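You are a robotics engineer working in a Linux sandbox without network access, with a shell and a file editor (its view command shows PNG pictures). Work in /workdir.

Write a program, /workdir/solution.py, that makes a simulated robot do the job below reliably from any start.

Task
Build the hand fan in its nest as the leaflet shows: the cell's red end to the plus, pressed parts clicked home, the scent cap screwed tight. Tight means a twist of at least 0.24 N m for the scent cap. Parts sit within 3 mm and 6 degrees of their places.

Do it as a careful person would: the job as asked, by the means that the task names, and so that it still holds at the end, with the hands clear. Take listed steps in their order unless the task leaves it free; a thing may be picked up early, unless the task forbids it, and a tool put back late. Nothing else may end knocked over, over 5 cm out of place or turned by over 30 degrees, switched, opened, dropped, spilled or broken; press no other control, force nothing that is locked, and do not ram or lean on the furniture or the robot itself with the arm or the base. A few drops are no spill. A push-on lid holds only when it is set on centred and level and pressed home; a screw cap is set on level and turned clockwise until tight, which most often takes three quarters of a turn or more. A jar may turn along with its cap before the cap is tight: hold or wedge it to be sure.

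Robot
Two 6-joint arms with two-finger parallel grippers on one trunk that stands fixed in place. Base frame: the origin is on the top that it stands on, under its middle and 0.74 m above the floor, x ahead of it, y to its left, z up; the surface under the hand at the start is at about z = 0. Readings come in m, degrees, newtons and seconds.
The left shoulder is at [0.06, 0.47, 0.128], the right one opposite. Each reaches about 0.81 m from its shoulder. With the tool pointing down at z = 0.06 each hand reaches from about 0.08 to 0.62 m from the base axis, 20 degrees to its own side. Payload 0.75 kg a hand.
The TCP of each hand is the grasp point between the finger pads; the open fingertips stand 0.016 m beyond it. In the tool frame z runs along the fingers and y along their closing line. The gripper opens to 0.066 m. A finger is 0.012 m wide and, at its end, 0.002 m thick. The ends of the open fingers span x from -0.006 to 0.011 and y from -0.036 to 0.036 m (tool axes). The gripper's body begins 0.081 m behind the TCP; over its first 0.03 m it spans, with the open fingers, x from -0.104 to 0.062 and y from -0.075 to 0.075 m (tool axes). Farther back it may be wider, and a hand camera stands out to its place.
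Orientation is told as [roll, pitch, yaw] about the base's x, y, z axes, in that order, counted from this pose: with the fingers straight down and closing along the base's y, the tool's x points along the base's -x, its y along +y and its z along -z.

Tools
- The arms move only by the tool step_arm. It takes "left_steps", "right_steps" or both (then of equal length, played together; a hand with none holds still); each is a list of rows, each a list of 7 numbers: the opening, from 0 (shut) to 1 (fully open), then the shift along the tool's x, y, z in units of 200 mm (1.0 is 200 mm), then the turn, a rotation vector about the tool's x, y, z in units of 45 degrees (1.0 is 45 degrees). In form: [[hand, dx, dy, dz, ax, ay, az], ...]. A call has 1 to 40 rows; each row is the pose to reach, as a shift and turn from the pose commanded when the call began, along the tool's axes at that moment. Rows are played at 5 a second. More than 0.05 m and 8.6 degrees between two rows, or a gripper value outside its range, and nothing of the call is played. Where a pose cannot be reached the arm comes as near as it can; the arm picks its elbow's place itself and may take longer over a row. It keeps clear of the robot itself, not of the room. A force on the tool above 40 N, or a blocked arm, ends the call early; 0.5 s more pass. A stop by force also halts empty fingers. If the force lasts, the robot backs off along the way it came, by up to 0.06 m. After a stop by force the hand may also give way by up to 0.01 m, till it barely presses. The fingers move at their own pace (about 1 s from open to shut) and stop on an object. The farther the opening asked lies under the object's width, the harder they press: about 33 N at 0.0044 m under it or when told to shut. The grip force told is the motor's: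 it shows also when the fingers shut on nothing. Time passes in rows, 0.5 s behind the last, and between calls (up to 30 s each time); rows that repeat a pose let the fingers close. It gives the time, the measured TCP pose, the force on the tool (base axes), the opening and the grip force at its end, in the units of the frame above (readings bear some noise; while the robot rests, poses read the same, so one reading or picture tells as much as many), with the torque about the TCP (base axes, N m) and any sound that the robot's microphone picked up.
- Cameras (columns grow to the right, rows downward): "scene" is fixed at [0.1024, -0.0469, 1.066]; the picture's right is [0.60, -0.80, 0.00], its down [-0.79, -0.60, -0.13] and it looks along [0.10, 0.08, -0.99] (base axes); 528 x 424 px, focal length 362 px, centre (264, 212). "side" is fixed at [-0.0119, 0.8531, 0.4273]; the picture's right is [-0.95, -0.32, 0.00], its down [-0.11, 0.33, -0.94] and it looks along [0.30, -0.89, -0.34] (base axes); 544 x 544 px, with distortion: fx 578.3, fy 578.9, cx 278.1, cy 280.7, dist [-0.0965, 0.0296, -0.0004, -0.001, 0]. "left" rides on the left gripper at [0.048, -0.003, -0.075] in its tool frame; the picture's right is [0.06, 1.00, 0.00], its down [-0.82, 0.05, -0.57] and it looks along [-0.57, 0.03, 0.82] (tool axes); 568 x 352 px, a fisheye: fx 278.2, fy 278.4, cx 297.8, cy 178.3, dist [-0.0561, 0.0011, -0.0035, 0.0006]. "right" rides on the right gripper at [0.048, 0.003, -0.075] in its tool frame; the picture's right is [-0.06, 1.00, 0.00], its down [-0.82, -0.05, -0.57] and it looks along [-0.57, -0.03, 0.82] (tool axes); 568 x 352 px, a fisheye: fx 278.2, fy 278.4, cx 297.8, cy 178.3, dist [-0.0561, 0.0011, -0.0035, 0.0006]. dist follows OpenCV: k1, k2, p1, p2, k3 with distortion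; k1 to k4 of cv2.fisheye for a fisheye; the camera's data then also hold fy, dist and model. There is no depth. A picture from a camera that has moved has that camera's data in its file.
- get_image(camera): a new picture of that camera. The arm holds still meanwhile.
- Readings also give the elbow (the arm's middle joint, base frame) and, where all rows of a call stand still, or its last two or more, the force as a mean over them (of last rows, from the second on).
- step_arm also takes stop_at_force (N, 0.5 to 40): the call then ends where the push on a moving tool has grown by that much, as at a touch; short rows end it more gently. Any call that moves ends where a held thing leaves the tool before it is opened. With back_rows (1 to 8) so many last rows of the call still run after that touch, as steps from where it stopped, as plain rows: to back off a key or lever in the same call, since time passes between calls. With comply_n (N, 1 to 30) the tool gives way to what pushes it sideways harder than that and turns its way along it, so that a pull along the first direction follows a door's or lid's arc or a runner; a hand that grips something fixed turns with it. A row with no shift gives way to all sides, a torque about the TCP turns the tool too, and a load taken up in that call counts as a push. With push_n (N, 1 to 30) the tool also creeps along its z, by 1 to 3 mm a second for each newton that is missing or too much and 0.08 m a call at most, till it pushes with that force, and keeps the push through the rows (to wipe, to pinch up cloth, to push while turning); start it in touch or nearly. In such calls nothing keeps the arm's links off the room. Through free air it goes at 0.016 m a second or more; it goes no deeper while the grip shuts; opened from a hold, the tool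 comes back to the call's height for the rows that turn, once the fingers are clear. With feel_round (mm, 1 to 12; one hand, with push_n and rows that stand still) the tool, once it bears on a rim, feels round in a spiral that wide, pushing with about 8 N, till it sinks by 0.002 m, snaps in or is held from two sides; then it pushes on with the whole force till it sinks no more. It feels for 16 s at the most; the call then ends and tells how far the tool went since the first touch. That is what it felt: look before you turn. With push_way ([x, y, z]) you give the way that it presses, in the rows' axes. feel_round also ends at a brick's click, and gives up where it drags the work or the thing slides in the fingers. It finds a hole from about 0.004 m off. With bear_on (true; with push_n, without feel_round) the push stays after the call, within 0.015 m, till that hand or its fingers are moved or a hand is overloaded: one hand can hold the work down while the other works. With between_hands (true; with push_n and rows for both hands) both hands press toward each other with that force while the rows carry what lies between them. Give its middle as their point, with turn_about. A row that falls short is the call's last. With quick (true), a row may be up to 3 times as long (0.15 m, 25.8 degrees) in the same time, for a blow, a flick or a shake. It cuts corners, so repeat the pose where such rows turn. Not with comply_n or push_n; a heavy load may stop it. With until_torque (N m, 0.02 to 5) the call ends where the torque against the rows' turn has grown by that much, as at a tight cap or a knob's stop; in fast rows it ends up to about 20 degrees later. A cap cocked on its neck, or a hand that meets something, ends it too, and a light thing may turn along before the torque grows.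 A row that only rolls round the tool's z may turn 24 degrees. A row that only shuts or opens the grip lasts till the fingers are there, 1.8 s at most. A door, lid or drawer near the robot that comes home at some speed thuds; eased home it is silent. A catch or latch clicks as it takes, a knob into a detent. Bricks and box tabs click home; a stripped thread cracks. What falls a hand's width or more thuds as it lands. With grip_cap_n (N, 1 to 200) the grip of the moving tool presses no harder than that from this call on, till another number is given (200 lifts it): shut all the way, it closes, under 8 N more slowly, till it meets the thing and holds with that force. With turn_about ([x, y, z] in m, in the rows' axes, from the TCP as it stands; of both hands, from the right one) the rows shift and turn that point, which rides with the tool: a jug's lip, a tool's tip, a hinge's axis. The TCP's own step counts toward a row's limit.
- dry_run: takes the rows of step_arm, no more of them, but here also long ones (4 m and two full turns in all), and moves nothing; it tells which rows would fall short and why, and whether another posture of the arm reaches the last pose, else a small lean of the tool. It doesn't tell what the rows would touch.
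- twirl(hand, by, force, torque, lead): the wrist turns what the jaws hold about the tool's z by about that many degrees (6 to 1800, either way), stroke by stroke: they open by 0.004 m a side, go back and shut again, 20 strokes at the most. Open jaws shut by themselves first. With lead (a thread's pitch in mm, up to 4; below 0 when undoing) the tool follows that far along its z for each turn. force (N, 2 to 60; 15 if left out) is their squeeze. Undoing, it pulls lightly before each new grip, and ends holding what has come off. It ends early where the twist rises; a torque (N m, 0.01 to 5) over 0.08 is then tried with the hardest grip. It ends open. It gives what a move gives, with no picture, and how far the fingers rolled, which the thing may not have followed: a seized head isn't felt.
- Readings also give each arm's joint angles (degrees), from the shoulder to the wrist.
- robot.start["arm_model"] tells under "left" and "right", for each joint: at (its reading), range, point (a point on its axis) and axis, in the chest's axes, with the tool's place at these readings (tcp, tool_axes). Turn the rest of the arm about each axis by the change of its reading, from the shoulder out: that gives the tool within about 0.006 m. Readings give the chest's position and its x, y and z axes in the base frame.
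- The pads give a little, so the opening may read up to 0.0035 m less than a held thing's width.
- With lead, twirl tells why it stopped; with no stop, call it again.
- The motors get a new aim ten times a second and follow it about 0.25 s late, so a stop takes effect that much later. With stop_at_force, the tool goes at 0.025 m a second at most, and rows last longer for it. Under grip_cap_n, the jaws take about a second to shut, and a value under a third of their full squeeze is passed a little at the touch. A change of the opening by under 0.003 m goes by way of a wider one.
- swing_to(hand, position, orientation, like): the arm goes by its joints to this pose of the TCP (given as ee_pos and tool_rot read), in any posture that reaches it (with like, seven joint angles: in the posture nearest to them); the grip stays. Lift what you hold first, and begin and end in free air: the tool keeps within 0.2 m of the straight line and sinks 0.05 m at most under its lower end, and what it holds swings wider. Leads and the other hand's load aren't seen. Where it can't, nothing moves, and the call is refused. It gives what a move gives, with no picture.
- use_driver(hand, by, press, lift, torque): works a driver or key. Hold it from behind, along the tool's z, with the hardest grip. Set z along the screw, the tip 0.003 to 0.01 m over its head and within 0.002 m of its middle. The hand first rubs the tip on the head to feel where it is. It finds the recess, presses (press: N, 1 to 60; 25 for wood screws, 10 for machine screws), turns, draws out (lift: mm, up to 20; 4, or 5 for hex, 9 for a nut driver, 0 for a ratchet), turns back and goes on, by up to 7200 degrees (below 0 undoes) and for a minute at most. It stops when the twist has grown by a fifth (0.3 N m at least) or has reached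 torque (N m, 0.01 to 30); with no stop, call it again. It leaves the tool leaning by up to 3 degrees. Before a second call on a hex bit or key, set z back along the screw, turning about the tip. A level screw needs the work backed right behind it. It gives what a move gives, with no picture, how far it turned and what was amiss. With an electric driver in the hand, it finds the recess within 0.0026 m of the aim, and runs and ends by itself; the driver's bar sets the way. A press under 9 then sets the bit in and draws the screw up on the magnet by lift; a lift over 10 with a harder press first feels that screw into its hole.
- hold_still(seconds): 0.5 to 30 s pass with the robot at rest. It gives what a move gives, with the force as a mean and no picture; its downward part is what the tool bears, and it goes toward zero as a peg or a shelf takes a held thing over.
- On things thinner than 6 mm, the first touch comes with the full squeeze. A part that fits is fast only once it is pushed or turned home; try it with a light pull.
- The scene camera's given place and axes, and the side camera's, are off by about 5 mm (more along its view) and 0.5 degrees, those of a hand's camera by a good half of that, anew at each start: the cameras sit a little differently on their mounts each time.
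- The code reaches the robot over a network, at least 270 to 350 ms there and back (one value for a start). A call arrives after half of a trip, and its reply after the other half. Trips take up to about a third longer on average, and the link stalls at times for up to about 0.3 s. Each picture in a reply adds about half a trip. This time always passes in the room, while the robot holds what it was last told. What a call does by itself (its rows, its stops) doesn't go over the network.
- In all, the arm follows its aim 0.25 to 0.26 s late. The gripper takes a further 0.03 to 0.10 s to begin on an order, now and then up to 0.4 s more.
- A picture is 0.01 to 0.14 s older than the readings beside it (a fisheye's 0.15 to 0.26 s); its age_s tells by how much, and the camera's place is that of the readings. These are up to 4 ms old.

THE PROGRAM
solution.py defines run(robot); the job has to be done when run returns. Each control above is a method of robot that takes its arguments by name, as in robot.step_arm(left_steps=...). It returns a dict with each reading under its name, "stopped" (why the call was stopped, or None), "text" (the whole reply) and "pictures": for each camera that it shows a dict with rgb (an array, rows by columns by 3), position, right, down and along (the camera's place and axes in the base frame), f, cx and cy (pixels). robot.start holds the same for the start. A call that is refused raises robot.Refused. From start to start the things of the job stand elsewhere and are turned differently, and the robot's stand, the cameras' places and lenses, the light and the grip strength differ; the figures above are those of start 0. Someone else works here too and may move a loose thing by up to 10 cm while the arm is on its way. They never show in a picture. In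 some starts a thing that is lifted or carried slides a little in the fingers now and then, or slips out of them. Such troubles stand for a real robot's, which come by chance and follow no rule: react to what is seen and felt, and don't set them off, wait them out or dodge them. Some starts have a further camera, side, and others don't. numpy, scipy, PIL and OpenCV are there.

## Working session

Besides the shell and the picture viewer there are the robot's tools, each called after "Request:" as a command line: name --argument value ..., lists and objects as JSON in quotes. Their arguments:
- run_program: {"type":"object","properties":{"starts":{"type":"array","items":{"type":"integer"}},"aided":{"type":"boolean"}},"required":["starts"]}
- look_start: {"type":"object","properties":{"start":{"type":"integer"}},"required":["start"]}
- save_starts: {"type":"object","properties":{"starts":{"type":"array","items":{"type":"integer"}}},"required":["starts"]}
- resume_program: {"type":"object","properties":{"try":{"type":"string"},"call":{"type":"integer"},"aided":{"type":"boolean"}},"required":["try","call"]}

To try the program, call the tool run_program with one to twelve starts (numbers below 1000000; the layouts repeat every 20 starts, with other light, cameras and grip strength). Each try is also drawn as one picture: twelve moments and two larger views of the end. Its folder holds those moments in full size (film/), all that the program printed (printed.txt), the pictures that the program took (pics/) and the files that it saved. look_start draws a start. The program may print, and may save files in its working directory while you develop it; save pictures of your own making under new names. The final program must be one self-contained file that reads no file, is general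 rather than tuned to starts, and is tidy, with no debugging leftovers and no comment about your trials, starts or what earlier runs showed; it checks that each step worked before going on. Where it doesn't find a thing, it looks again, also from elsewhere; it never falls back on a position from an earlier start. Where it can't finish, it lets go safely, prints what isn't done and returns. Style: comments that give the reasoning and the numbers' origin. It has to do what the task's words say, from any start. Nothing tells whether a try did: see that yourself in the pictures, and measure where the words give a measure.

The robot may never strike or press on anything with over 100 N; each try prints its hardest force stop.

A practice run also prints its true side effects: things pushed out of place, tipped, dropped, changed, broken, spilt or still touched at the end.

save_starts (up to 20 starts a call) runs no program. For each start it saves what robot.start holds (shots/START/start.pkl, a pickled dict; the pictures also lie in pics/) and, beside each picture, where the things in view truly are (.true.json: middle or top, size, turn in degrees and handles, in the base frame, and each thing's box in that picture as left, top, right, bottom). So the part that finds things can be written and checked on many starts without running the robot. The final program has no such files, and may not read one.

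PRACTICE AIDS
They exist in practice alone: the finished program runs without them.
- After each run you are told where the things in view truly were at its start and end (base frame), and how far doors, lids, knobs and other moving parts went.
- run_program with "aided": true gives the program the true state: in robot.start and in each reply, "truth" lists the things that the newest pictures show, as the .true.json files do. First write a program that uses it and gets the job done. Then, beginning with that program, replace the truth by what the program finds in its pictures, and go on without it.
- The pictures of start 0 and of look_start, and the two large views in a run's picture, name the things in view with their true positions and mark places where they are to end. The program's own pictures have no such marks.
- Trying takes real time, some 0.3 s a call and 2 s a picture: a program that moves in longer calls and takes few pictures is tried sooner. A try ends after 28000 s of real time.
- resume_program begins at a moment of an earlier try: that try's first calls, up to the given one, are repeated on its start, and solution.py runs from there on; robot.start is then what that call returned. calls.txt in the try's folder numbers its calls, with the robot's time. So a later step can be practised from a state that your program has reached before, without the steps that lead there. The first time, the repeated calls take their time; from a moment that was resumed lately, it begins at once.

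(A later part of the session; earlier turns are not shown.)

```bash
cd /workdir; cat src/70_handling.py
```

```text
# --------------------------------------------------------------------------------------
# Choosing a hand and a grasp.
# --------------------------------------------------------------------------------------

# Leaning the fingers lengthens the reach. The steepest leans are for a part that is on its side.
LEANS = np.radians([0, 10, -10, 20, -20, 30, -30, 40, -40, 50, 70, 90])


def alike(one, other):
    gap = to_twist(inverse(one) @ other)
    return np.linalg.norm(gap[:3]) < 14 and np.linalg.norm(gap[3:]) < 15 * DEG


def grasp_costs(arm, part, place, lean, obstacles):
    """For each way to hold a part at `place`: the arm's strain and the hand's want of room."""
    floor, costs = min(place[2, 3], apply(place, part.points)[:, 2].min()), []
    for yaw in part.grip_yaws:
        grasp = part.grasp(yaw, lean)
        tool, width = place @ grasp, part.width_in(grasp)
        fingers = apply(tool, finger_points(width + 8))
        cost = strain(arm, tool) if fingers[:, 2].min() > floor - 1 else np.inf
        if cost < np.inf:
            room = min(clearance(fingers, obstacles), body_room(tool, obstacles) - 15)
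            cost += np.inf if room < -1.5 else (max(0, 8 - room) / 5) ** 2
            cost += (4 * tool[2, 1]) ** 2 + 3 * (width != part.breadth)  # best level and across
            cost += 3 * sum(alike(tool, other) for other in part.botched)
        costs.append(cost)
    return np.array(costs)


def best_move(site, part, source, target, arms):
    """The cheapest (cost, arm, grasp, target) to take a part from a pose (None: any) to another."""
    obstacles, best = site.obstacles(without=part), (np.inf, None, None, None)
    for lean, arm in itertools.product(LEANS, arms):
        base = (lean / (15 * DEG)) ** 2
        if base >= best[0]:
            break
        picks = (0 * part.grip_yaws if source is None
                 else grasp_costs(arm, part, source, lean, obstacles))
        if base + picks.min() >= best[0]:
            continue
        drops = grasp_costs(arm, part, target, lean, obstacles)
        if part.hemmed_in and target[2, 3] > PLATE_TOP:
            # The fingers have room only if they close across the handle and lean off the posts.
            drops[np.sign(lean) * np.cos(part.grip_yaws) < 0.99] = np.inf
        i, j = (picks.argmin(), drops.argmin()) if part.round else [(picks + drops).argmin()] * 2
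        if base + picks[i] + drops[j] < best[0]:
            turned = target @ level(yaw=part.grip_yaws[j] - part.grip_yaws[i])
            best = base + picks[i] + drops[j], arm, part.grasp(part.grip_yaws[i], lean), turned
    return best


def free_spots(site, part, near):
    """Bare places for a part in the middle of the bench, the nearest to all of `near` first."""
    obstacles = site.obstacles(without=part)
    spots = [level(x, y) for x in range(140, 400, 30) for y in range(-300, 301, 30)]
    # Close to the robot's own pole a hand has little room, so those places come late.
    spots.sort(key=lambda spot: max(np.linalg.norm(spot[:2, 3] - point[:2]) for point in near)
               + 3 * max(0, 255 - np.linalg.norm(spot[:2, 3])))
    for spot, yaw in itertools.product(spots, [0] if part.round else np.radians([90, 270, 180, 0])):
        if clearance(apply(spot @ level(yaw=yaw), part.points), obstacles) > 25:
            yield spot @ level(yaw=yaw)


def turned_about(site, part, spot):
    """The move that lays a part, still on its side, so that a hand can then stand it up."""
    moves = []
    for yaw in np.radians(range(0, 360, 45)):
        rest = spot @ level(yaw=yaw) @ part.lying(part.place)
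        first = best_move(site, part, part.place, rest, site.arms)
        moves.append((first[0] + best_move(site, part, rest, spot, site.arms)[0], *first[1:]))
    return min(moves, key=lambda move: move[0])


def plan(site, part):
    """The arm, grasp and target of the next move, and whether that move seats the part."""
    seat = site.work_place() @ shifted(part.seat, z=part.entry / 2)
    direct = best_move(site, part, part.place, seat, site.arms)
    ideal = best_move(site, part, None, seat, site.arms)
    log("  plan", direct[0], ideal[0])
    if ideal[1] is None:
        raise Interrupted("neither hand can reach its seat")
    if direct[1] is None or part.astray or part.width_in(direct[2]) != part.breadth:
        direct = np.inf, None, None, None
    if direct[0] < ideal[0] + 1.5:
        return (*direct[1:], True)
    # A part that is astray or awkward to reach is first laid where the better hand can take it.
    best = direct[0] - 1, *direct[1:], True
    shoulders = [arm.chain.shoulder for arm in (ideal[1], site.arms[int(part.place[1, 3] < 0)])]
    for spot in itertools.islice(free_spots(site, part, shoulders), 16):
        first = best_move(site, part, part.place, spot, site.arms)
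        cost = first[0] / 4 + best_move(site, part, spot, seat, [ideal[1]])[0]
        if cost < best[0]:
            best = cost, *first[1:], False
        if best[0] < ideal[0] + 0.7:
            break
    for spot in itertools.islice(free_spots(site, part, shoulders), 3):
        if best[0] == np.inf and tilt_of(part.place) > 45 * DEG:
            best = *turned_about(site, part, spot), False
    if best[0] == np.inf:
        raise Interrupted("neither hand can reach it")
    return best[1:]


# --------------------------------------------------------------------------------------
# Taking up and laying down.
# --------------------------------------------------------------------------------------

GRIP = 25  # N; firm enough to push a part home with, and gentle on the plastic


def measure(site, arm, part, reach):
    """Where a part lies, seen from where the hand is now; None if it is not about its place."""
    view, screens = look(arm), [(site.work(), site.work_place())]
    if part.astray:  # known in every direction, but only to a few millimetres
        search = spread(2.5, 2.5, 2, 3), 6, (0.0,), (-6, -3, 0, 3, 6)
    else:
        search = spread(6, 1.5, 0.7, 6), reach, part.yaws(8) if reach > 20 else (0.0,)
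    fit = find(view, part.shape, part.place, *search, screens=screens)
    note(part.name, arm, view, part.shape, fit, part.place)
    if fit.support < (0.55 if reach > 20 else 0.4):  # from close by, it lies in the hand's shade
        return None
    place = view.camera @ fit.place
    if part.mark is not None and reach > 20 and not part.astray:  # it may be the wrong way round
        place = place @ turned_right(part, [(view, fit.place)])
        place = find(view, part.shape, place, spread(2, 1, 0.5, 2), screens=screens).place
        place = view.camera @ place
    return place


def grips(arm, part):
    """Whether the shut fingers stand at the part's width; the pads give by up to 3.5 mm."""
    return -4 < arm.width - part.width < 2


def close_on(arm, part, goal, opening, force):
    """Grip a part. The hand may jump as the fingers start; then they open and try again."""
    for _ in range(3):
        arm.shut(force)
        log("  miss", arm.miss(goal), "width", arm.width, arm.squeeze)
        if not grips(arm, part):
            raise Interrupted("the fingers did not close on it")
        if np.abs(arm.miss(goal)).max() < 2.3:
            return
        arm.jaws(opening)
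        arm.settle(goal, 0.9, 0.7)
    raise Interrupted("the hand does not keep still")


def above(tool, height):
    """The pose, drawn back along the steepest line that is square to the fingers' closing line."""
    closing = tool[:3, 1]
    return shifted(tool, *height * unit((0, 0, 1) - closing * closing[2]))


def pick(site, arm, part, grasp):
    """Close in on a part, looking twice on the way, and take it up."""
    obstacles = site.obstacles(without=part)
    part.width, part.missed = part.width_in(grasp), part.place

    def room(spare):  # on either side of a finger: toward the part, and toward its neighbours
        fingers = apply(part.place @ grasp, finger_points(part.width + spare))
        return min(spare / 2, clearance(fingers, obstacles) + 1)
    opening = arm.opening = part.width + max((16, 12, 9, 6), key=room)
    part.botched.append(part.place @ grasp)  # until it has worked
    travel(site, arm, above(part.place @ grasp, max(part.top - part.grip[2] + 18, 38)))
    for reach, height, slack in ((24, part.top - part.grip[2] + 5, 1.4), (5, 0, 0.9)):
        before, part.place = part.place, measure(site, arm, part, reach)
        if part.place is None:
            raise Interrupted("it is no longer where it was")
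        if part.round:  # keep the hand's turn, whichever way the part's own x axis points now
            grasp = level(yaw=yaw_of(inverse(part.place) @ before)) @ grasp
        if not alike(part.place @ grasp, part.botched[-1]):  # the room for the hand is not known
            part.botched.pop()
            part.missed = None
            raise Interrupted("it has been moved")
        goal = above(part.place @ grasp, height)
        arm.slide(goal)
        if not arm.settle(goal, slack, 0.75 * slack):
            raise Interrupted("the hand does not get to it")
    close_on(arm, part, goal, opening, GRIP)
    if site.is_fast(part):
        raise Interrupted("it has clicked home under the fingers")
    held = inverse(arm.tool()) @ part.place
    part.botched.pop()
    part.origin, part.place = None if part.astray else part.place, None
    arm.load = part, shifted(held, y=-apply(held, part.grip)[1])  # the fingers have centred it
    arm.slide(shifted(arm.tool(), z=15))
    if not part.astray:
        check_load(arm, look(arm), spread(0.6, 0.4, 1, 2))


def held_as_seen(arm, view, covariance):
    """The held part's pose in the tool frame, and how far that is from what was assumed."""
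    part, held = arm.load
    if not grips(arm, part):
        raise Interrupted("it has slipped out of the fingers")
    prior = inverse(arm.mount) @ held
    fits = [(view.refine(part.shape, prior @ level(z=z), prior @ level(z=z * (z < -3)), covariance,
                         reaches=(3, 3, 2, 2)), z) for z in (0, -2.5, 2.5, -5, 5, -7.5)]
    # A slide has to fit clearly better than none.
    fit, _ = max(fits, key=lambda pair: pair[0].support - 0.015 * abs(pair[1]))
    note(part.name + " held", arm, view, part.shape, fit, arm.tool() @ held)
    if fit.support < 0.33:  # the fingers' shade takes up to half of the edges
        raise Interrupted("it has turned in the fingers")
    seen = arm.mount @ fit.place
    return seen, np.linalg.norm(apply(seen, part.grip) - apply(held, part.grip))


def check_load(arm, view, covariance):
    """Measure the held part. One that has slid far is held too near its top to be pressed home."""
    held, slide = held_as_seen(arm, view, covariance)
    arm.load = arm.load[0], held
    if slide > 3:
        raise Interrupted("it has slid in the fingers")


def let_go(arm, part):
    """Take the pressure off, open just enough, and rise clear of the part."""
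    arm.load = None
    arm.slide(shifted(arm.tool(), z=-0.2), 0)
    arm.jaws(part.width + 7)
    if arm.width < part.width + 4:  # wedged between its neighbours, the fingers would lift the work
        arm.jaws(arm.width - 0.5)
    arm.slide(shifted(arm.tool(), z=part.top - part.grip[2] + 10), 0)


def put_down(site, arm, spot, doubt=3):
    """Set the load down, feeling for the bench: it may hang up to `doubt` mm lower than thought."""
    part, held = arm.load
    doubt += 6 * part.astray
    goal = spot @ inverse(held)
    travel(site, arm, shifted(goal, z=doubt + 12))
    arm.slide(shifted(goal, z=doubt + 2), 0)
    height = arm.bear_down(goal, 4, -8)
    log("  down", height)
    if height > doubt + 7:  # far from the nest, the readings of the height err by up to 7 mm
        raise Interrupted("something is in the way on the bench")
    part.place, part.astray, part.missed = spot, tilt_of(spot) > 5 * DEG, None
    let_go(arm, part)


def put_back(site, arm):
    """Lay the load where it came from, or else on any free spot that the hand can get to."""
    part, held = arm.load
    spots = list(free_spots(site, part, [arm.chain.shoulder, arm.tool()[:3, 3]]))
    as_it_hangs = [shifted(part.lying(arm.tool() @ held), *spot[:2, 3]) for spot in spots]
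    spots = spots if part.origin is None else [part.origin] + spots
    if part.round:
        spots = [level(*spot[:2, 3], 0, yaw_of(arm.tool() @ held) + turn * DEG)
                 for spot in spots[:30] for turn in (0, 45, -45, 90, -90, 135, -135, 180)]
    for spot in spots + as_it_hangs:
        if can_go(site, arm, spot @ inverse(held)):
            return put_down(site, arm, spot, doubt=20)
    raise Interrupted("there is no room to lay it down")


def can_go(site, arm, goal):
    if strain(arm, goal) == np.inf or body_room(goal, site.obstacles()) < 10:
        return False
    try:
        return bool(route(arm, shifted(goal, z=28), site.obstacles()))
    except Interrupted:
        return False


# --------------------------------------------------------------------------------------
# Seating a part.
# --------------------------------------------------------------------------------------

# Where to try a part, in mm from the measured seat; the tightest fit takes about 0.8 mm of error.
PECKS = [[(0, 0), (0, 0), (x, y), (-x, -y), (-y, x), (y, -x)]
         for x, y in ((1, 0), (1.2, 1.2), (2, 0))]


def lifted_clear(site, arm, goal):
    """The pose, raised until the hand and its load are 8 mm clear of everything."""
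    points, obstacles = hand_points(arm), site.obstacles()
    for _ in range(10):
        if clearance(apply(goal, points), obstacles) < 8:
            goal = shifted(goal, z=5)
    return goal


def see_work(site, view, screens=()):
    """The work's pose as the arm that took the picture has it in its present posture."""
    fit = find(view, site.work(), site.work_place(), spread(2, 1.5, 0.5, 0.5), 5,
               screens=screens, toll=0.005)
    note("work", view.owner, view, site.work(), fit, site.work_place())
    if fit.support < 0.35:
        raise Interrupted("the work is not as it should be")
    if site.parts[0].fitted:
        note_plus(site, view, fit.place)
    return view.camera @ fit.place


def aim(site, arm, target):
    """Measure the held part over the bare mat, then its seat; returns the tool's goal.

    None if the part has moved in the fingers between the two.
    """
    part, held = arm.load
    hover = shifted(target @ inverse(held), z=part.entry / 2 + 10)
    obstacles, out = site.obstacles(), 65 + min(part.radius, 35)

    def bother(shift):
        tool, under = shifted(hover, *shift), apply(shifted(target, *shift), part.points)
        return (strain(arm, tool) + np.linalg.norm(shift) / 60 + apart(tool, arm.tool()) / 100
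                - min(clearance(under * (1, 1, 0), obstacles), 25) / 12
                - min(body_room(tool, site.fixtures), 30) / 2)
    shifts = [(-back, side * (out + more)) for back in (0, 40, 80) for more in (0, 30)
              for side in (1, -1)]
    travel(site, arm, lifted_clear(site, arm, shifted(hover, *min(shifts, key=bother))))
    check_load(arm, look(arm), spread(0.7, 1.5, 1, 1))
    _, held = arm.load
    hover = shifted(target @ inverse(held), z=part.entry / 2 + 10)
    if part.radius > 30:  # it would hide its own seat
        aside = 60 * hover[:3, 1] * np.sign(hover[:3, 1] @ (arm.chain.shoulder - hover[:3, 3]))
        hover = lifted_clear(site, arm, shifted(hover, *aside))
    travel(site, arm, hover)
    view = look(arm)
    if held_as_seen(arm, view, spread(0.7, 1.5, 1, 1))[1] > 1.8:
        return None
    target = see_work(site, view, [(part.shape, arm.tool() @ held)]) @ part.seat
    if part.round:
        target = target @ level(yaw=yaw_of(inverse(target) @ arm.tool() @ held))
    goal = target @ inverse(held)
    if part.radius > 30:
        travel(site, arm, shifted(goal, z=part.entry + 8))
    return goal


def height_over(arm, goal):
    return -arm.miss(goal, arm.load[1][:3, 3])[2]


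def engage(arm, goal, offsets):
    """Lower the part onto its seat again and again, a little off each time, till it sinks in.

    Returns the force that it took; None if it does not go in.
    """
    part, held = arm.load
    for offset in offsets:
        aimed_at = shifted(goal, *offset)
        arm.slide(shifted(aimed_at, z=part.entry + 2.5), 0)
        arm.settle(shifted(aimed_at, z=part.entry + 2.5), 0.45, 0.8, held[:3, 3])
        log("  peck", offset, -arm.miss(goal, held[:3, 3]))
        force, height = 0, height_over(arm, goal)
        while force <= 6:
            arm.slide(shifted(aimed_at, z=height - 2), force)
            before, height = height, height_over(arm, goal)
            log("    F", force, -arm.miss(goal, held[:3, 3]), arm.force, arm.clicks)
            if height < part.entry - 2.5 or arm.last_heard("snap"):
                return force
            force += 2 * (before - height < 0.6)
    return None


def press(arm, goal, force):
    """Push on, harder whenever the part stops; tells whether it is as far in as it should be."""
    part, _ = arm.load
    force, height = max(force, 2), height_over(arm, goal)
    most, engaged = 22 if part.clicks else max(force, 4), shifted(arm.tool(), z=-height)
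    while force <= most and height > -4 and not arm.last_heard("snap"):
        if height < part.drop:
            return True
        arm.slide(shifted(engaged, z=height - 1.2), force)
        before, height = height, height_over(arm, goal)
        log("    press", force, -arm.miss(goal, arm.load[1][:3, 3]), arm.force, arm.clicks)
        if height > part.entry - 0.5 and not arm.last_heard("snap"):  # it has jumped out again
            return False
        force += 2 * (before - height < 0.6)
    return arm.last_heard("snap") or not part.clicks


def push_home(arm, part, place):
    """Press on a part that lies in its seat with the fingertips, till it clicks."""
    rotation = arm.tool()[:3, :3]
    corner = FINGERTIP - (np.clip(50 * rotation[2, 0], -5, 5), 0, 0)  # the lower one, if they lean
    goal = pose(rotation, apply(place, (0, 0, part.face)) - rotation @ corner)
    above = shifted(goal, z=part.top - part.face + 6)
    arm.slide(above)
    arm.jaws(8)  # astride the motor's shaft, and still within the grille's neck
    arm.settle(above, 0.8, 1.5)
    arm.bear_down(goal, 22, -5, lambda: arm.last_heard("snap"))
    log("  push", -arm.miss(goal), arm.force, arm.clicks)
    arm.slide(shifted(arm.tool(), z=part.top - part.face + 12), 0)


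def inspect(site, arm, part, goal, held):
    """See that a part which has been let go is in its seat; returns the seat as this arm has it."""
    # One view tells the height to about 3 mm; a part that sits on a rim is 5 mm high or askew.
    # One that clicks need only be centred and level, as the click will tell the rest.
    highest = part.entry + 2 if part.clicks else 3.5
    part.inspected = True
    for aside, up in ((0, 30), (20, 40), (-20, 40)):
        arm.slide(lifted_clear(site, arm, shifted(goal @ level(y=aside), z=up)))
        view = look(arm)
        work = see_work(site, view, [(part.shape, goal @ held)])
        seat, yaws = work @ part.seat, part.yaws(8) if part.round else (0,)
        fit = find(view, part.shape, seat, spread(1, 3, 2, 2), 3, yaws, (-3, 0, 3, 6),
                   [(site.work(), work)])
        note("seated", arm, view, part.shape, fit, seat)
        off = inverse(seat) @ view.camera @ fit.place
        part.place = site.work_place() @ part.seat @ off if fit.support > 0.5 else None
        if (part.place is not None and np.hypot(*off[:2, 3]) < 3.3 and -4.5 < off[2, 3] < highest
                and tilt_of(off) < 5 * DEG):
            return seat
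    raise Interrupted("it is not home")


def finish(site, arm, part, goal, held):
    """Check a part that has been let go, and press it home if it has yet to click."""
    seat = goal @ held if part.fitted else inspect(site, arm, part, goal, held)
    for _ in range(3):
        if part.clicks and not arm.last_heard("snap"):
            push_home(arm, part, seat)
    if part.clicks and not site.is_fast(part):
        raise Interrupted("it does not click")
    part.place, part.fitted = None, True
    if part.clicks and arm.last_heard("pop"):
        site.faults.append(f"pressing home what has come loose under the {part.name}")


def revisit(site, part):
    """Go back to a part that has left the fingers at its seat, and may well have dropped in."""
    lift = part.entry / 2
    seat = site.work_place() @ shifted(part.seat, z=lift)
    _, arm, grasp, target = best_move(site, part, None, seat, site.arms)
    part.inspected = True
    if arm is None:
        raise Interrupted("neither hand can reach its seat")
    park(site, site.other(arm))
    arm.opening, goal = part.width + 7, shifted(target @ grasp, z=-lift)
    travel(site, arm, lifted_clear(site, arm, shifted(goal, z=40)))
    finish(site, arm, part, goal, inverse(grasp))


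def note_plus(site, view, shell):
    """Compare the floor under the cell's two ends: the plus label is red."""
    cell = next(part for part in site.parts if part.name == "short cell")
    patch = np.array([(9 + x, y, -2.2) for x in (-4, 4) for y in (-4, 4)])  # round the white cross
    ends = apply(shell @ cell.seat, [patch, patch * (-1, 1, 1)])
    if cell.place is not None and view.shows(ends).all():  # in hand, its own red would mislead
        here, there = view.tints(ends)[..., 0].mean(1)
        log("  plus", here, there)
        if abs(here - LILAC[0]) < 0.3 and there > 1.3:  # the label reads 1.5 to 1.8
            cell.seat = cell.seat @ level(yaw=np.pi)


def seat_part(site, arm, target):
    """Put the held part into its seat, let go, and see that it is home."""
    part, _ = arm.load
    try:
        for offsets in PECKS:
            goal = aim(site, arm, target)
            if goal is not None:
                held, force = arm.load[1], engage(arm, goal, offsets)
                if force is not None and press(arm, goal, force):
                    break
                arm.slide(shifted(goal, z=part.entry + 10), 0)
        else:
            raise Interrupted("it does not go into its seat")
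    finally:
        if site.is_fast(part):  # it must not be lifted again
            part.fitted, arm.load = True, None
    if part is site.parts[-1]:
        part.fitted, arm.load = True, None  # nor must the cap, once it has been turned
        run_down(site, arm, goal, held)
    part.place = None if part.fitted else goal @ held
    part.astray, part.missed = True, goal @ held  # until it is known to be home
    let_go(arm, part)
    finish(site, arm, part, goal, held)
```

```bash
cd /workdir; cat src/80_job.py src/75_cap.py
```

```text
# --------------------------------------------------------------------------------------
# The job.
# --------------------------------------------------------------------------------------

def recover(site):
    """After a mishap: both hands empty, in free air, and in step with the robot again."""
    site.in_doubt = True
    for arm in site.arms:
        arm.rest()
        if arm.load is not None and not grips(arm, arm.load[0]):
            part, held = arm.load
            part.missed, arm.load = arm.tool() @ held, None
        if arm.load is None and arm.opening == 0 and arm.width > 2:
            arm.jaws(arm.width + 7)
        if apply(arm.tool(), FINGERTIP)[2] < 90:
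            arm.slide(shifted(arm.tool(), z=30), 0)
        if not arm.in_step:
            arm.swing(arm.near(shifted(arm.tool(), z=10)))
        if arm.load is not None:
            put_back(site, arm)
    site.upset = False


def persist(site, name, step, tries):
    """Call `step` until it returns True, and recover from whatever interrupts it."""
    for _ in range(tries):
        try:
            if site.upset:
                recover(site)
            if step(site):
                return True
        except (Interrupted, np.linalg.LinAlgError) as why:
            site.upset = True
            print(f"{name}: {why}")
            log("!!", name, why, truth(site.arms[0]), truth(site.arms[1]), trace(8 * ("get to" in str(why)) or 1))
    return False


def advance(site, part):
    """Take a part one move nearer to its seat; tells whether it is there."""
    if site.in_work is not part:
        site.in_work = part
        site.clicks.clear()
    if part.fitted or site.is_fast(part):
        part.place, part.fitted = None, True
        return True
    if part.place is None or site.in_doubt:
        seek(site, part)
    last, seat = part.missed if part.place is None else part.place, site.work_place() @ part.seat
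    if last is not None and apart(last, seat) < part.entry + 5 and not part.inspected:
        revisit(site, part)
    else:
        part.inspected = False
        carry(site, part)
    return part.fitted


def carry(site, part):
    """Bring a part into its seat, or first to a better place on the bench."""
    if part.place is None:
        raise Interrupted("it is not to be seen")
    arm, grasp, target, final = plan(site, part)
    watch(site)
    log("##", part.name, arm.side, final, "lean", round(tilt_of(grasp @ pose(DOWN)) / DEG), target[:3, 3])
    park(site, site.other(arm))
    pick(site, arm, part, grasp)
    if part.round:  # whichever way it has turned out to lie, the hand is to arrive as planned
        target = target @ level(yaw=yaw_of(grasp @ arm.load[1]))
    (seat_part if final else put_down)(site, arm, target)


def withdraw(site):
    for arm in site.arms:
        park(site, arm)
    return True


def run(robot):
    site = Site(robot)
    steps = [("finding the nest", set_up, 3)]
    steps += [(f"fitting the {part.name}", partial(advance, part=part), 12) for part in site.parts]
    steps += [("tightening the scent cap", tighten, 3)]
    while steps and persist(site, *steps[0]):
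        steps.pop(0)
        checkpoint(site, "done%d" % (11 - len(steps)))
    site.faults += [name for name, _, _ in steps]
    if not persist(site, "clearing the hands", withdraw, 4):
        site.faults.append("clearing the hands")
    print("Not done: " + ", ".join(site.faults) if site.faults else "The fan is built.")


# --------------------------------------------------------------------------------------
# The scent cap.
# --------------------------------------------------------------------------------------

TIGHT = 0.24   # N m, as the task asks
CAP_GRIP = 27  # N; the fingers then slip at 0.3 to 0.45 N m, which spares the thread


def twist_on(arm, count=1):
    """N m about the vertical against a clockwise turn, from the wrist's last motor alone."""
    axis, readings = arm.tool()[:3, 2], [arm.torque]
    for _ in range(count - 1):
        arm.rest()
        readings.append(arm.torque)
    return np.mean(readings, 0) @ axis / axis[2]


def regrip(arm, cap, at, start, end, grip=CAP_GRIP):
    """Open, go back round the cap and grip it again; returns the wrist's own friction."""
    arm.jaws(cap.width + 11)
    path = [arm.q]
    for angle in np.linspace(start, end + 5, int(abs(end - start) / 7) + 2):
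        path.append(arm.near(at(angle), path[-1]))
    arm.follow(path[1:], 0)
    arm.slide(at(end))
    friction = twist_on(arm, 3)
    if not arm.settle(at(end), 0.8, 0.7):
        raise Interrupted("the hand does not get to the cap")
    close_on(arm, cap, at(end), cap.width + 11, grip)
    if arm.last_heard("pop"):  # a jerk has unsnapped the grille: press it home by the cap
        arm.bear_down(at(end), 22, -4)
    return friction


def turn_cap(arm, goal):
    """Turn at whatever height the cap has come to; bearing down keeps the grille snapped in."""
    arm.slide(shifted(goal, z=np.clip(-arm.miss(goal)[2] - 0.3, -2.5, 4)), 9)


def run_down(site, arm, goal, held):
    """Turn the cap that has been set on, stroke by stroke, until it binds."""
    cap, obstacles = site.parts[-1], site.obstacles()

    def at(angle):
        return shifted(goal @ held, z=1.5) @ level(yaw=angle * DEG) @ inverse(held)

    def is_free(angle):
        return (strain(arm, at(angle)) < strain(arm, at(0)) + 1.5
                and body_room(at(angle), obstacles) > 15)
    low, high = (15 * way * len(list(itertools.takewhile(is_free, way * np.arange(15, 61, 15))))
                 for way in (-1, 1))
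    angle, friction, binding = 0, np.inf, 0
    for _ in range(900 // 15):  # the thread is two turns long
        if angle <= low:
            angle, friction = high, regrip(arm, cap, at, angle, high)
        angle -= 15
        turn_cap(arm, at(angle))
        binding = binding + 1 if twist_on(arm) - friction > 0.11 else 0
        log("    turn", _, angle, "%.2f %.2f" % (twist_on(arm), friction), -arm.miss(at(angle)), arm.width, arm.clicks)
        if binding == 4:  # from the first binding to the thread's end it is about 30 degrees
            break


def brace_pose(work, yaw, roll):
    """Shut fingers, leaning far over, with their tips on the near side of the grille.

    They bear 9 mm inside the edge of the shell's foot, so that they cannot tip it.
    """
    rotation = pointing(yaw, 55 * DEG) @ rotation_of([0, 0, roll])
    rim = apply(work, (0, 0, 44)) - apply(level(yaw=yaw), (26, 0, 0))
    return pose(rotation, rim - rotation @ FINGERTIP)


def face_to_face(site, cap):
    """(turner, its grasp, helper, its yaw and roll) for two hands that lean in from opposite sides.

    At leans of 25 and 55 degrees the hands stay 29 mm apart through a stroke of 40 degrees.
    """
    work, obstacles, choices = site.work_place(), site.obstacles(), []
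    for turner, helper in (site.arms, site.arms[::-1]):
        for yaw, roll in itertools.product(np.radians(range(0, 360, 10)), (90 * DEG, -90 * DEG)):
            brace = brace_pose(work, yaw + np.pi, roll)
            cost = strain(helper, brace)
            if cost == np.inf:
                continue
            grasp = cap.grasp(yaw - yaw_of(work), 25 * DEG)
            ends = [work @ cap.seat @ level(yaw=turn * DEG) @ grasp for turn in (-20, 20)]
            room = min(body_room(tool, obstacles) for tool in ends + [brace])
            cost += max(strain(turner, end) for end in ends) + (max(0, 30 - room) / 10) ** 2
            cost += (25 * DEG / helper.posture(brace)[4]) ** 2  # a straight wrist is singular
            if room > 10:
                choices.append((cost, turner, grasp, helper, yaw + np.pi, roll))
    if not choices or min(choice[0] for choice in choices) == np.inf:
        raise Interrupted("the two hands cannot both get at the cap")
    return min(choices, key=lambda choice: choice[0])[1:]


def hold_grille(site, helper, yaw, roll):
    """Bring the shut fingers down on the grille's rim; returns the pose that they came from."""
    helper.opening = 0.0
    away = shifted(brace_pose(site.work_place(), yaw, roll) @ level(z=-60), z=10)
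    travel(site, helper, away)
    brace = brace_pose(see_work(site, look(helper)), yaw, roll)
    helper.slide(shifted(brace, z=6))
    helper.settle(shifted(brace, z=6), 1, 1)
    if abs(helper.bear_down(brace, 18, -6)) > 5:
        raise Interrupted("the other hand does not find the grille's rim")
    log("  helper", -helper.miss(brace), helper.force)
    return away


def stroke(arm, at, move):
    """Turn the hand clockwise through 40 degrees; the mean twist over the last 30 of them."""
    twists = []
    for angle in range(15, -21, -5):
        move(arm, at(angle))
        twists.append(twist_on(arm))
    return np.mean(twists[1:])


def flick(arm, at):
    """The same stroke in 0.4 s: slipping fast, the pads give about half as much twist again."""
    path = [arm.near(at(angle)) for angle in (0, -20, -20)]
    arm.follow(path, 1, quick=True)


def tighten(site):
    """The grille turns in the shell at about the twist asked for, so the other hand holds it."""
    cap = site.parts[-1]
    turner, grasp, helper, yaw, roll = face_to_face(site, cap)
    log("## tighten", turner.side, np.degrees([yaw, roll]))
    park(site, helper)
    turner.opening = cap.width + 11
    travel(site, turner, shifted(site.work_place() @ cap.seat @ grasp, z=22))
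    place = see_work(site, look(turner)) @ cap.seat

    def at(angle):
        return place @ level(yaw=angle * DEG) @ grasp

    def twist(grip=CAP_GRIP):
        regrip(turner, cap, at, -20, 20, grip)
        return stroke(turner, at, lambda arm, goal: arm.slide(goal, 1)) - friction
    turner.slide(at(0))
    turner.slide(at(20))
    friction = stroke(turner, at, Arm.slide)  # with open fingers, the twist read is the wrist's own
    away = hold_grille(site, helper, yaw, roll)
    for _ in range(22):  # enough for the whole thread
        reached = twist()
        log("  stroke", "%.2f %.2f" % (reached, friction), turner.clicks, truth(turner))
        if reached > 0.18:  # it binds
            break
    for grip in (33, 40, 50):  # the pads' friction varies: squeeze harder till the twist is there
        if reached > TIGHT + 0.06:  # by twice the error of the reading
            break
        regrip(turner, cap, at, -20, 20, grip)
        flick(turner, at)
        reached = max(reached, twist(grip))
        log("  stroke after flick", "%.2f %.2f" % (reached, friction), turner.clicks, truth(turner))
    turner.slide(at(-18), 1)  # unwind the wrist
    turner.jaws(cap.width + 11)
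    helper.slide(shifted(helper.tool(), z=10), 0)
    helper.slide(away)
    park(site, helper)
    turner.slide(shifted(turner.tool(), z=25), 0)
    log("  end", truth(turner))
    if turner.last_heard("pop"):
        raise Interrupted("the grille has come loose")
    if reached < TIGHT:
        raise Interrupted(f"it took a twist of only about {reached:.2f} N m")
    print(f"The scent cap has taken a twist of {reached:.2f} N m.")
    return True
```

```bash
cd /workdir; n=$(grep -n "## handle cover" runs/073_start213/notes.txt | head -1 | cut -d: -f1); sed -n "$((n-3)),$((n+60))p" runs/073_start213/notes.txt | cut -c1-220; grep -l "pop" runs/073_*/notes.txt
```

```text
    press 4 [ 0.44  0.91 -1.43] [-3.8  6.1  5.3] ['snap']
== checkpoint done5 call 462
  plan 3.7334525595834145 0.11003144960775313
## handle cover right False lean 0 [230.   0.   0.]
  v92 r handle cover sup 0.97 n 143 [ 1.91  0.6   0.67  0.09 -0.24  0.13]
      mark handle cover [ 1.4  -0.61]
  v93 r handle cover sup 0.94 n 153 [ 0.3   0.24 -0.12 -0.22  0.29 -0.  ]
  miss [-1.16 -1.42 -1.17] width 41.0 22.4
  v94 r handle cover held sup 0.98 n 130 [ 0.61 -0.05 -0.12  0.09 -0.   -0.03]
  down 1.15683198093555
  plan 0.5346060153798275 0.11003144960775313
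## handle cover left True lean 0 [363.99  39.78  37.6 ]
  v95 l handle cover sup 0.97 n 159 [-1.16 -0.04 -0.49 -0.04 -0.46  0.09]
      mark handle cover [ 1.19 -0.59]
  v96 l handle cover sup 1.00 n 122 [-0.03  0.09 -0.1   0.05 -0.11  0.05]
  miss [ 0.12 -0.64  0.18] width 40.800000000000004 22.5
  v97 l handle cover held sup 1.00 n 108 [ 0.81 -0.07  0.07 -0.31 -0.16  0.06]
  v98 l handle cover held sup 0.99 n 106 [ 0.09  0.    0.01  0.06 -0.1  -0.03]
  v99 l handle cover held sup 1.00 n 106 [-0.03  0.04 -0.07  0.09  0.03 -0.02]
  v100 l work sup 0.76 n 554 [-0.03 -1.22  0.92 -0.55  0.04 -0.21]
  peck (0, 0) [ 0.13 -0.42  8.03]
    F 0 [-0.03  0.06  5.5 ] [-0.7  1.3  2. ] []
    F 0 [ 0.9  -0.19  4.43] [ 1.7 -2.6  5.5] []
    F 0 [ 0.85 -0.2   2.65] [ 3.4 -5.5  5.3] []
    press 2 [0.74 0.15 1.67] [ 4.5 -5.4  8.3] []
    press 2 [0.49 0.26 1.75] [-1.9  4.3  4.6] []
    press 4 [ 0.58 -0.03  1.75] [-7.3  9.2  5.7] []
    press 6 [0.58 0.07 1.64] [-4.8  6.8  8.6] []
    press 8 [0.65 0.   1.64] [-5.4  7.1 10.9] []
    press 10 [0.64 0.01 1.53] [-0.1 -0.8 18.4] []
    press 12 [ 0.76 -0.08  1.54] [-4.1  6.5 18. ] []
    press 14 [ 0.82 -0.04  1.47] [ 2.2 -3.6 23.3] []
    press 16 [ 0.88 -0.08  1.55] [-5.   6.4 21.8] []
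    press 18 [0.89 0.01 1.44] [ 1.8 -3.7 29.2] []
    press 20 [0.98 0.01 1.45] [ 3.2 -5.9 30.4] []
    press 22 [ 0.99 -0.02  1.36] [ 2.5 -2.5 29.7] []
   [549] step_arm None ['heard: snap']
  v101 l handle cover held sup 0.99 n 106 [ 0.07  0.04  0.97  0.22 -0.78  0.09]
  v102 l handle cover held sup 0.99 n 108 [-0.01  0.05 -0.04  0.15  0.01 -0.02]
  v103 l work sup 0.06 n 556 [ 0.13  0.38  1.17  0.06  0.13 -0.09]
      ~ 549 0 [-0.5   1.17 -4.1 ] [ 0.3 -0.4 -6. ] [-0.17  0.03  0.    0.16  0.05  0.05]
!! fitting the handle cover the work is not as it should be   None
== checkpoint done6 call 559
      speed wheel merit 0.87 [ 272.5  -120.03] [0.89 0.95]
   found speed wheel (array([ 271.39, -120.44]), -1)
      back grille merit 0.60 [ 287.5 -312.5] [0.99 0.9 ]
   found back grille (array([ 285.09, -312.08]), 0)
      scent pad merit 0.81 [210.53 -82.43] [0.91 0.9 ]
   found scent pad (array([207.96, -89.32]), 0)
      scent cap merit 0.91 [ 397.5 -267.5] [1. 1.]
   found scent cap (array([ 397.4 , -268.04]), 0)
  plan 2.13509226869882 0.44858674438784757
## speed wheel right False lean 0 [260.   0.   0.]
  v120 r speed wheel sup 0.96 n 83 [ 2.85  1.73  0.29  0.15 -0.   -0.07]
  v121 r speed wheel sup 0.89 n 82 [ 0.46  0.25 -0.25 -0.18  0.07  0.  ]
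  miss [-0.61 -0.87  0.02] width 17.0 22.4
  v122 r speed wheel held sup 0.90 n 40 [ 0.55  0.75  0.14 -0.39  0.35 -0.  ]
  down 0.5783454375630654
  plan 0.4485995705422349 0.44858674438784757
## speed wheel left True lean 10 [396.99  39.77  58.  ]
  v123 l speed wheel sup 0.95 n 83 [ 1.74 -1.56 -0.73  0.11  0.26  0.2 ]
  v124 l speed wheel sup 0.94 n 83 [ 0.27 -0.13  0.34  0.15  0.21 -0.01]
  miss [-0.36 -1.03 -0.24] width 17.0 22.8
  v125 l speed wheel held sup 0.90 n 39 [ 0.3  -0.44  0.55  0.11 -0.03 -0.  ]
runs/073_start215/notes.txt
```

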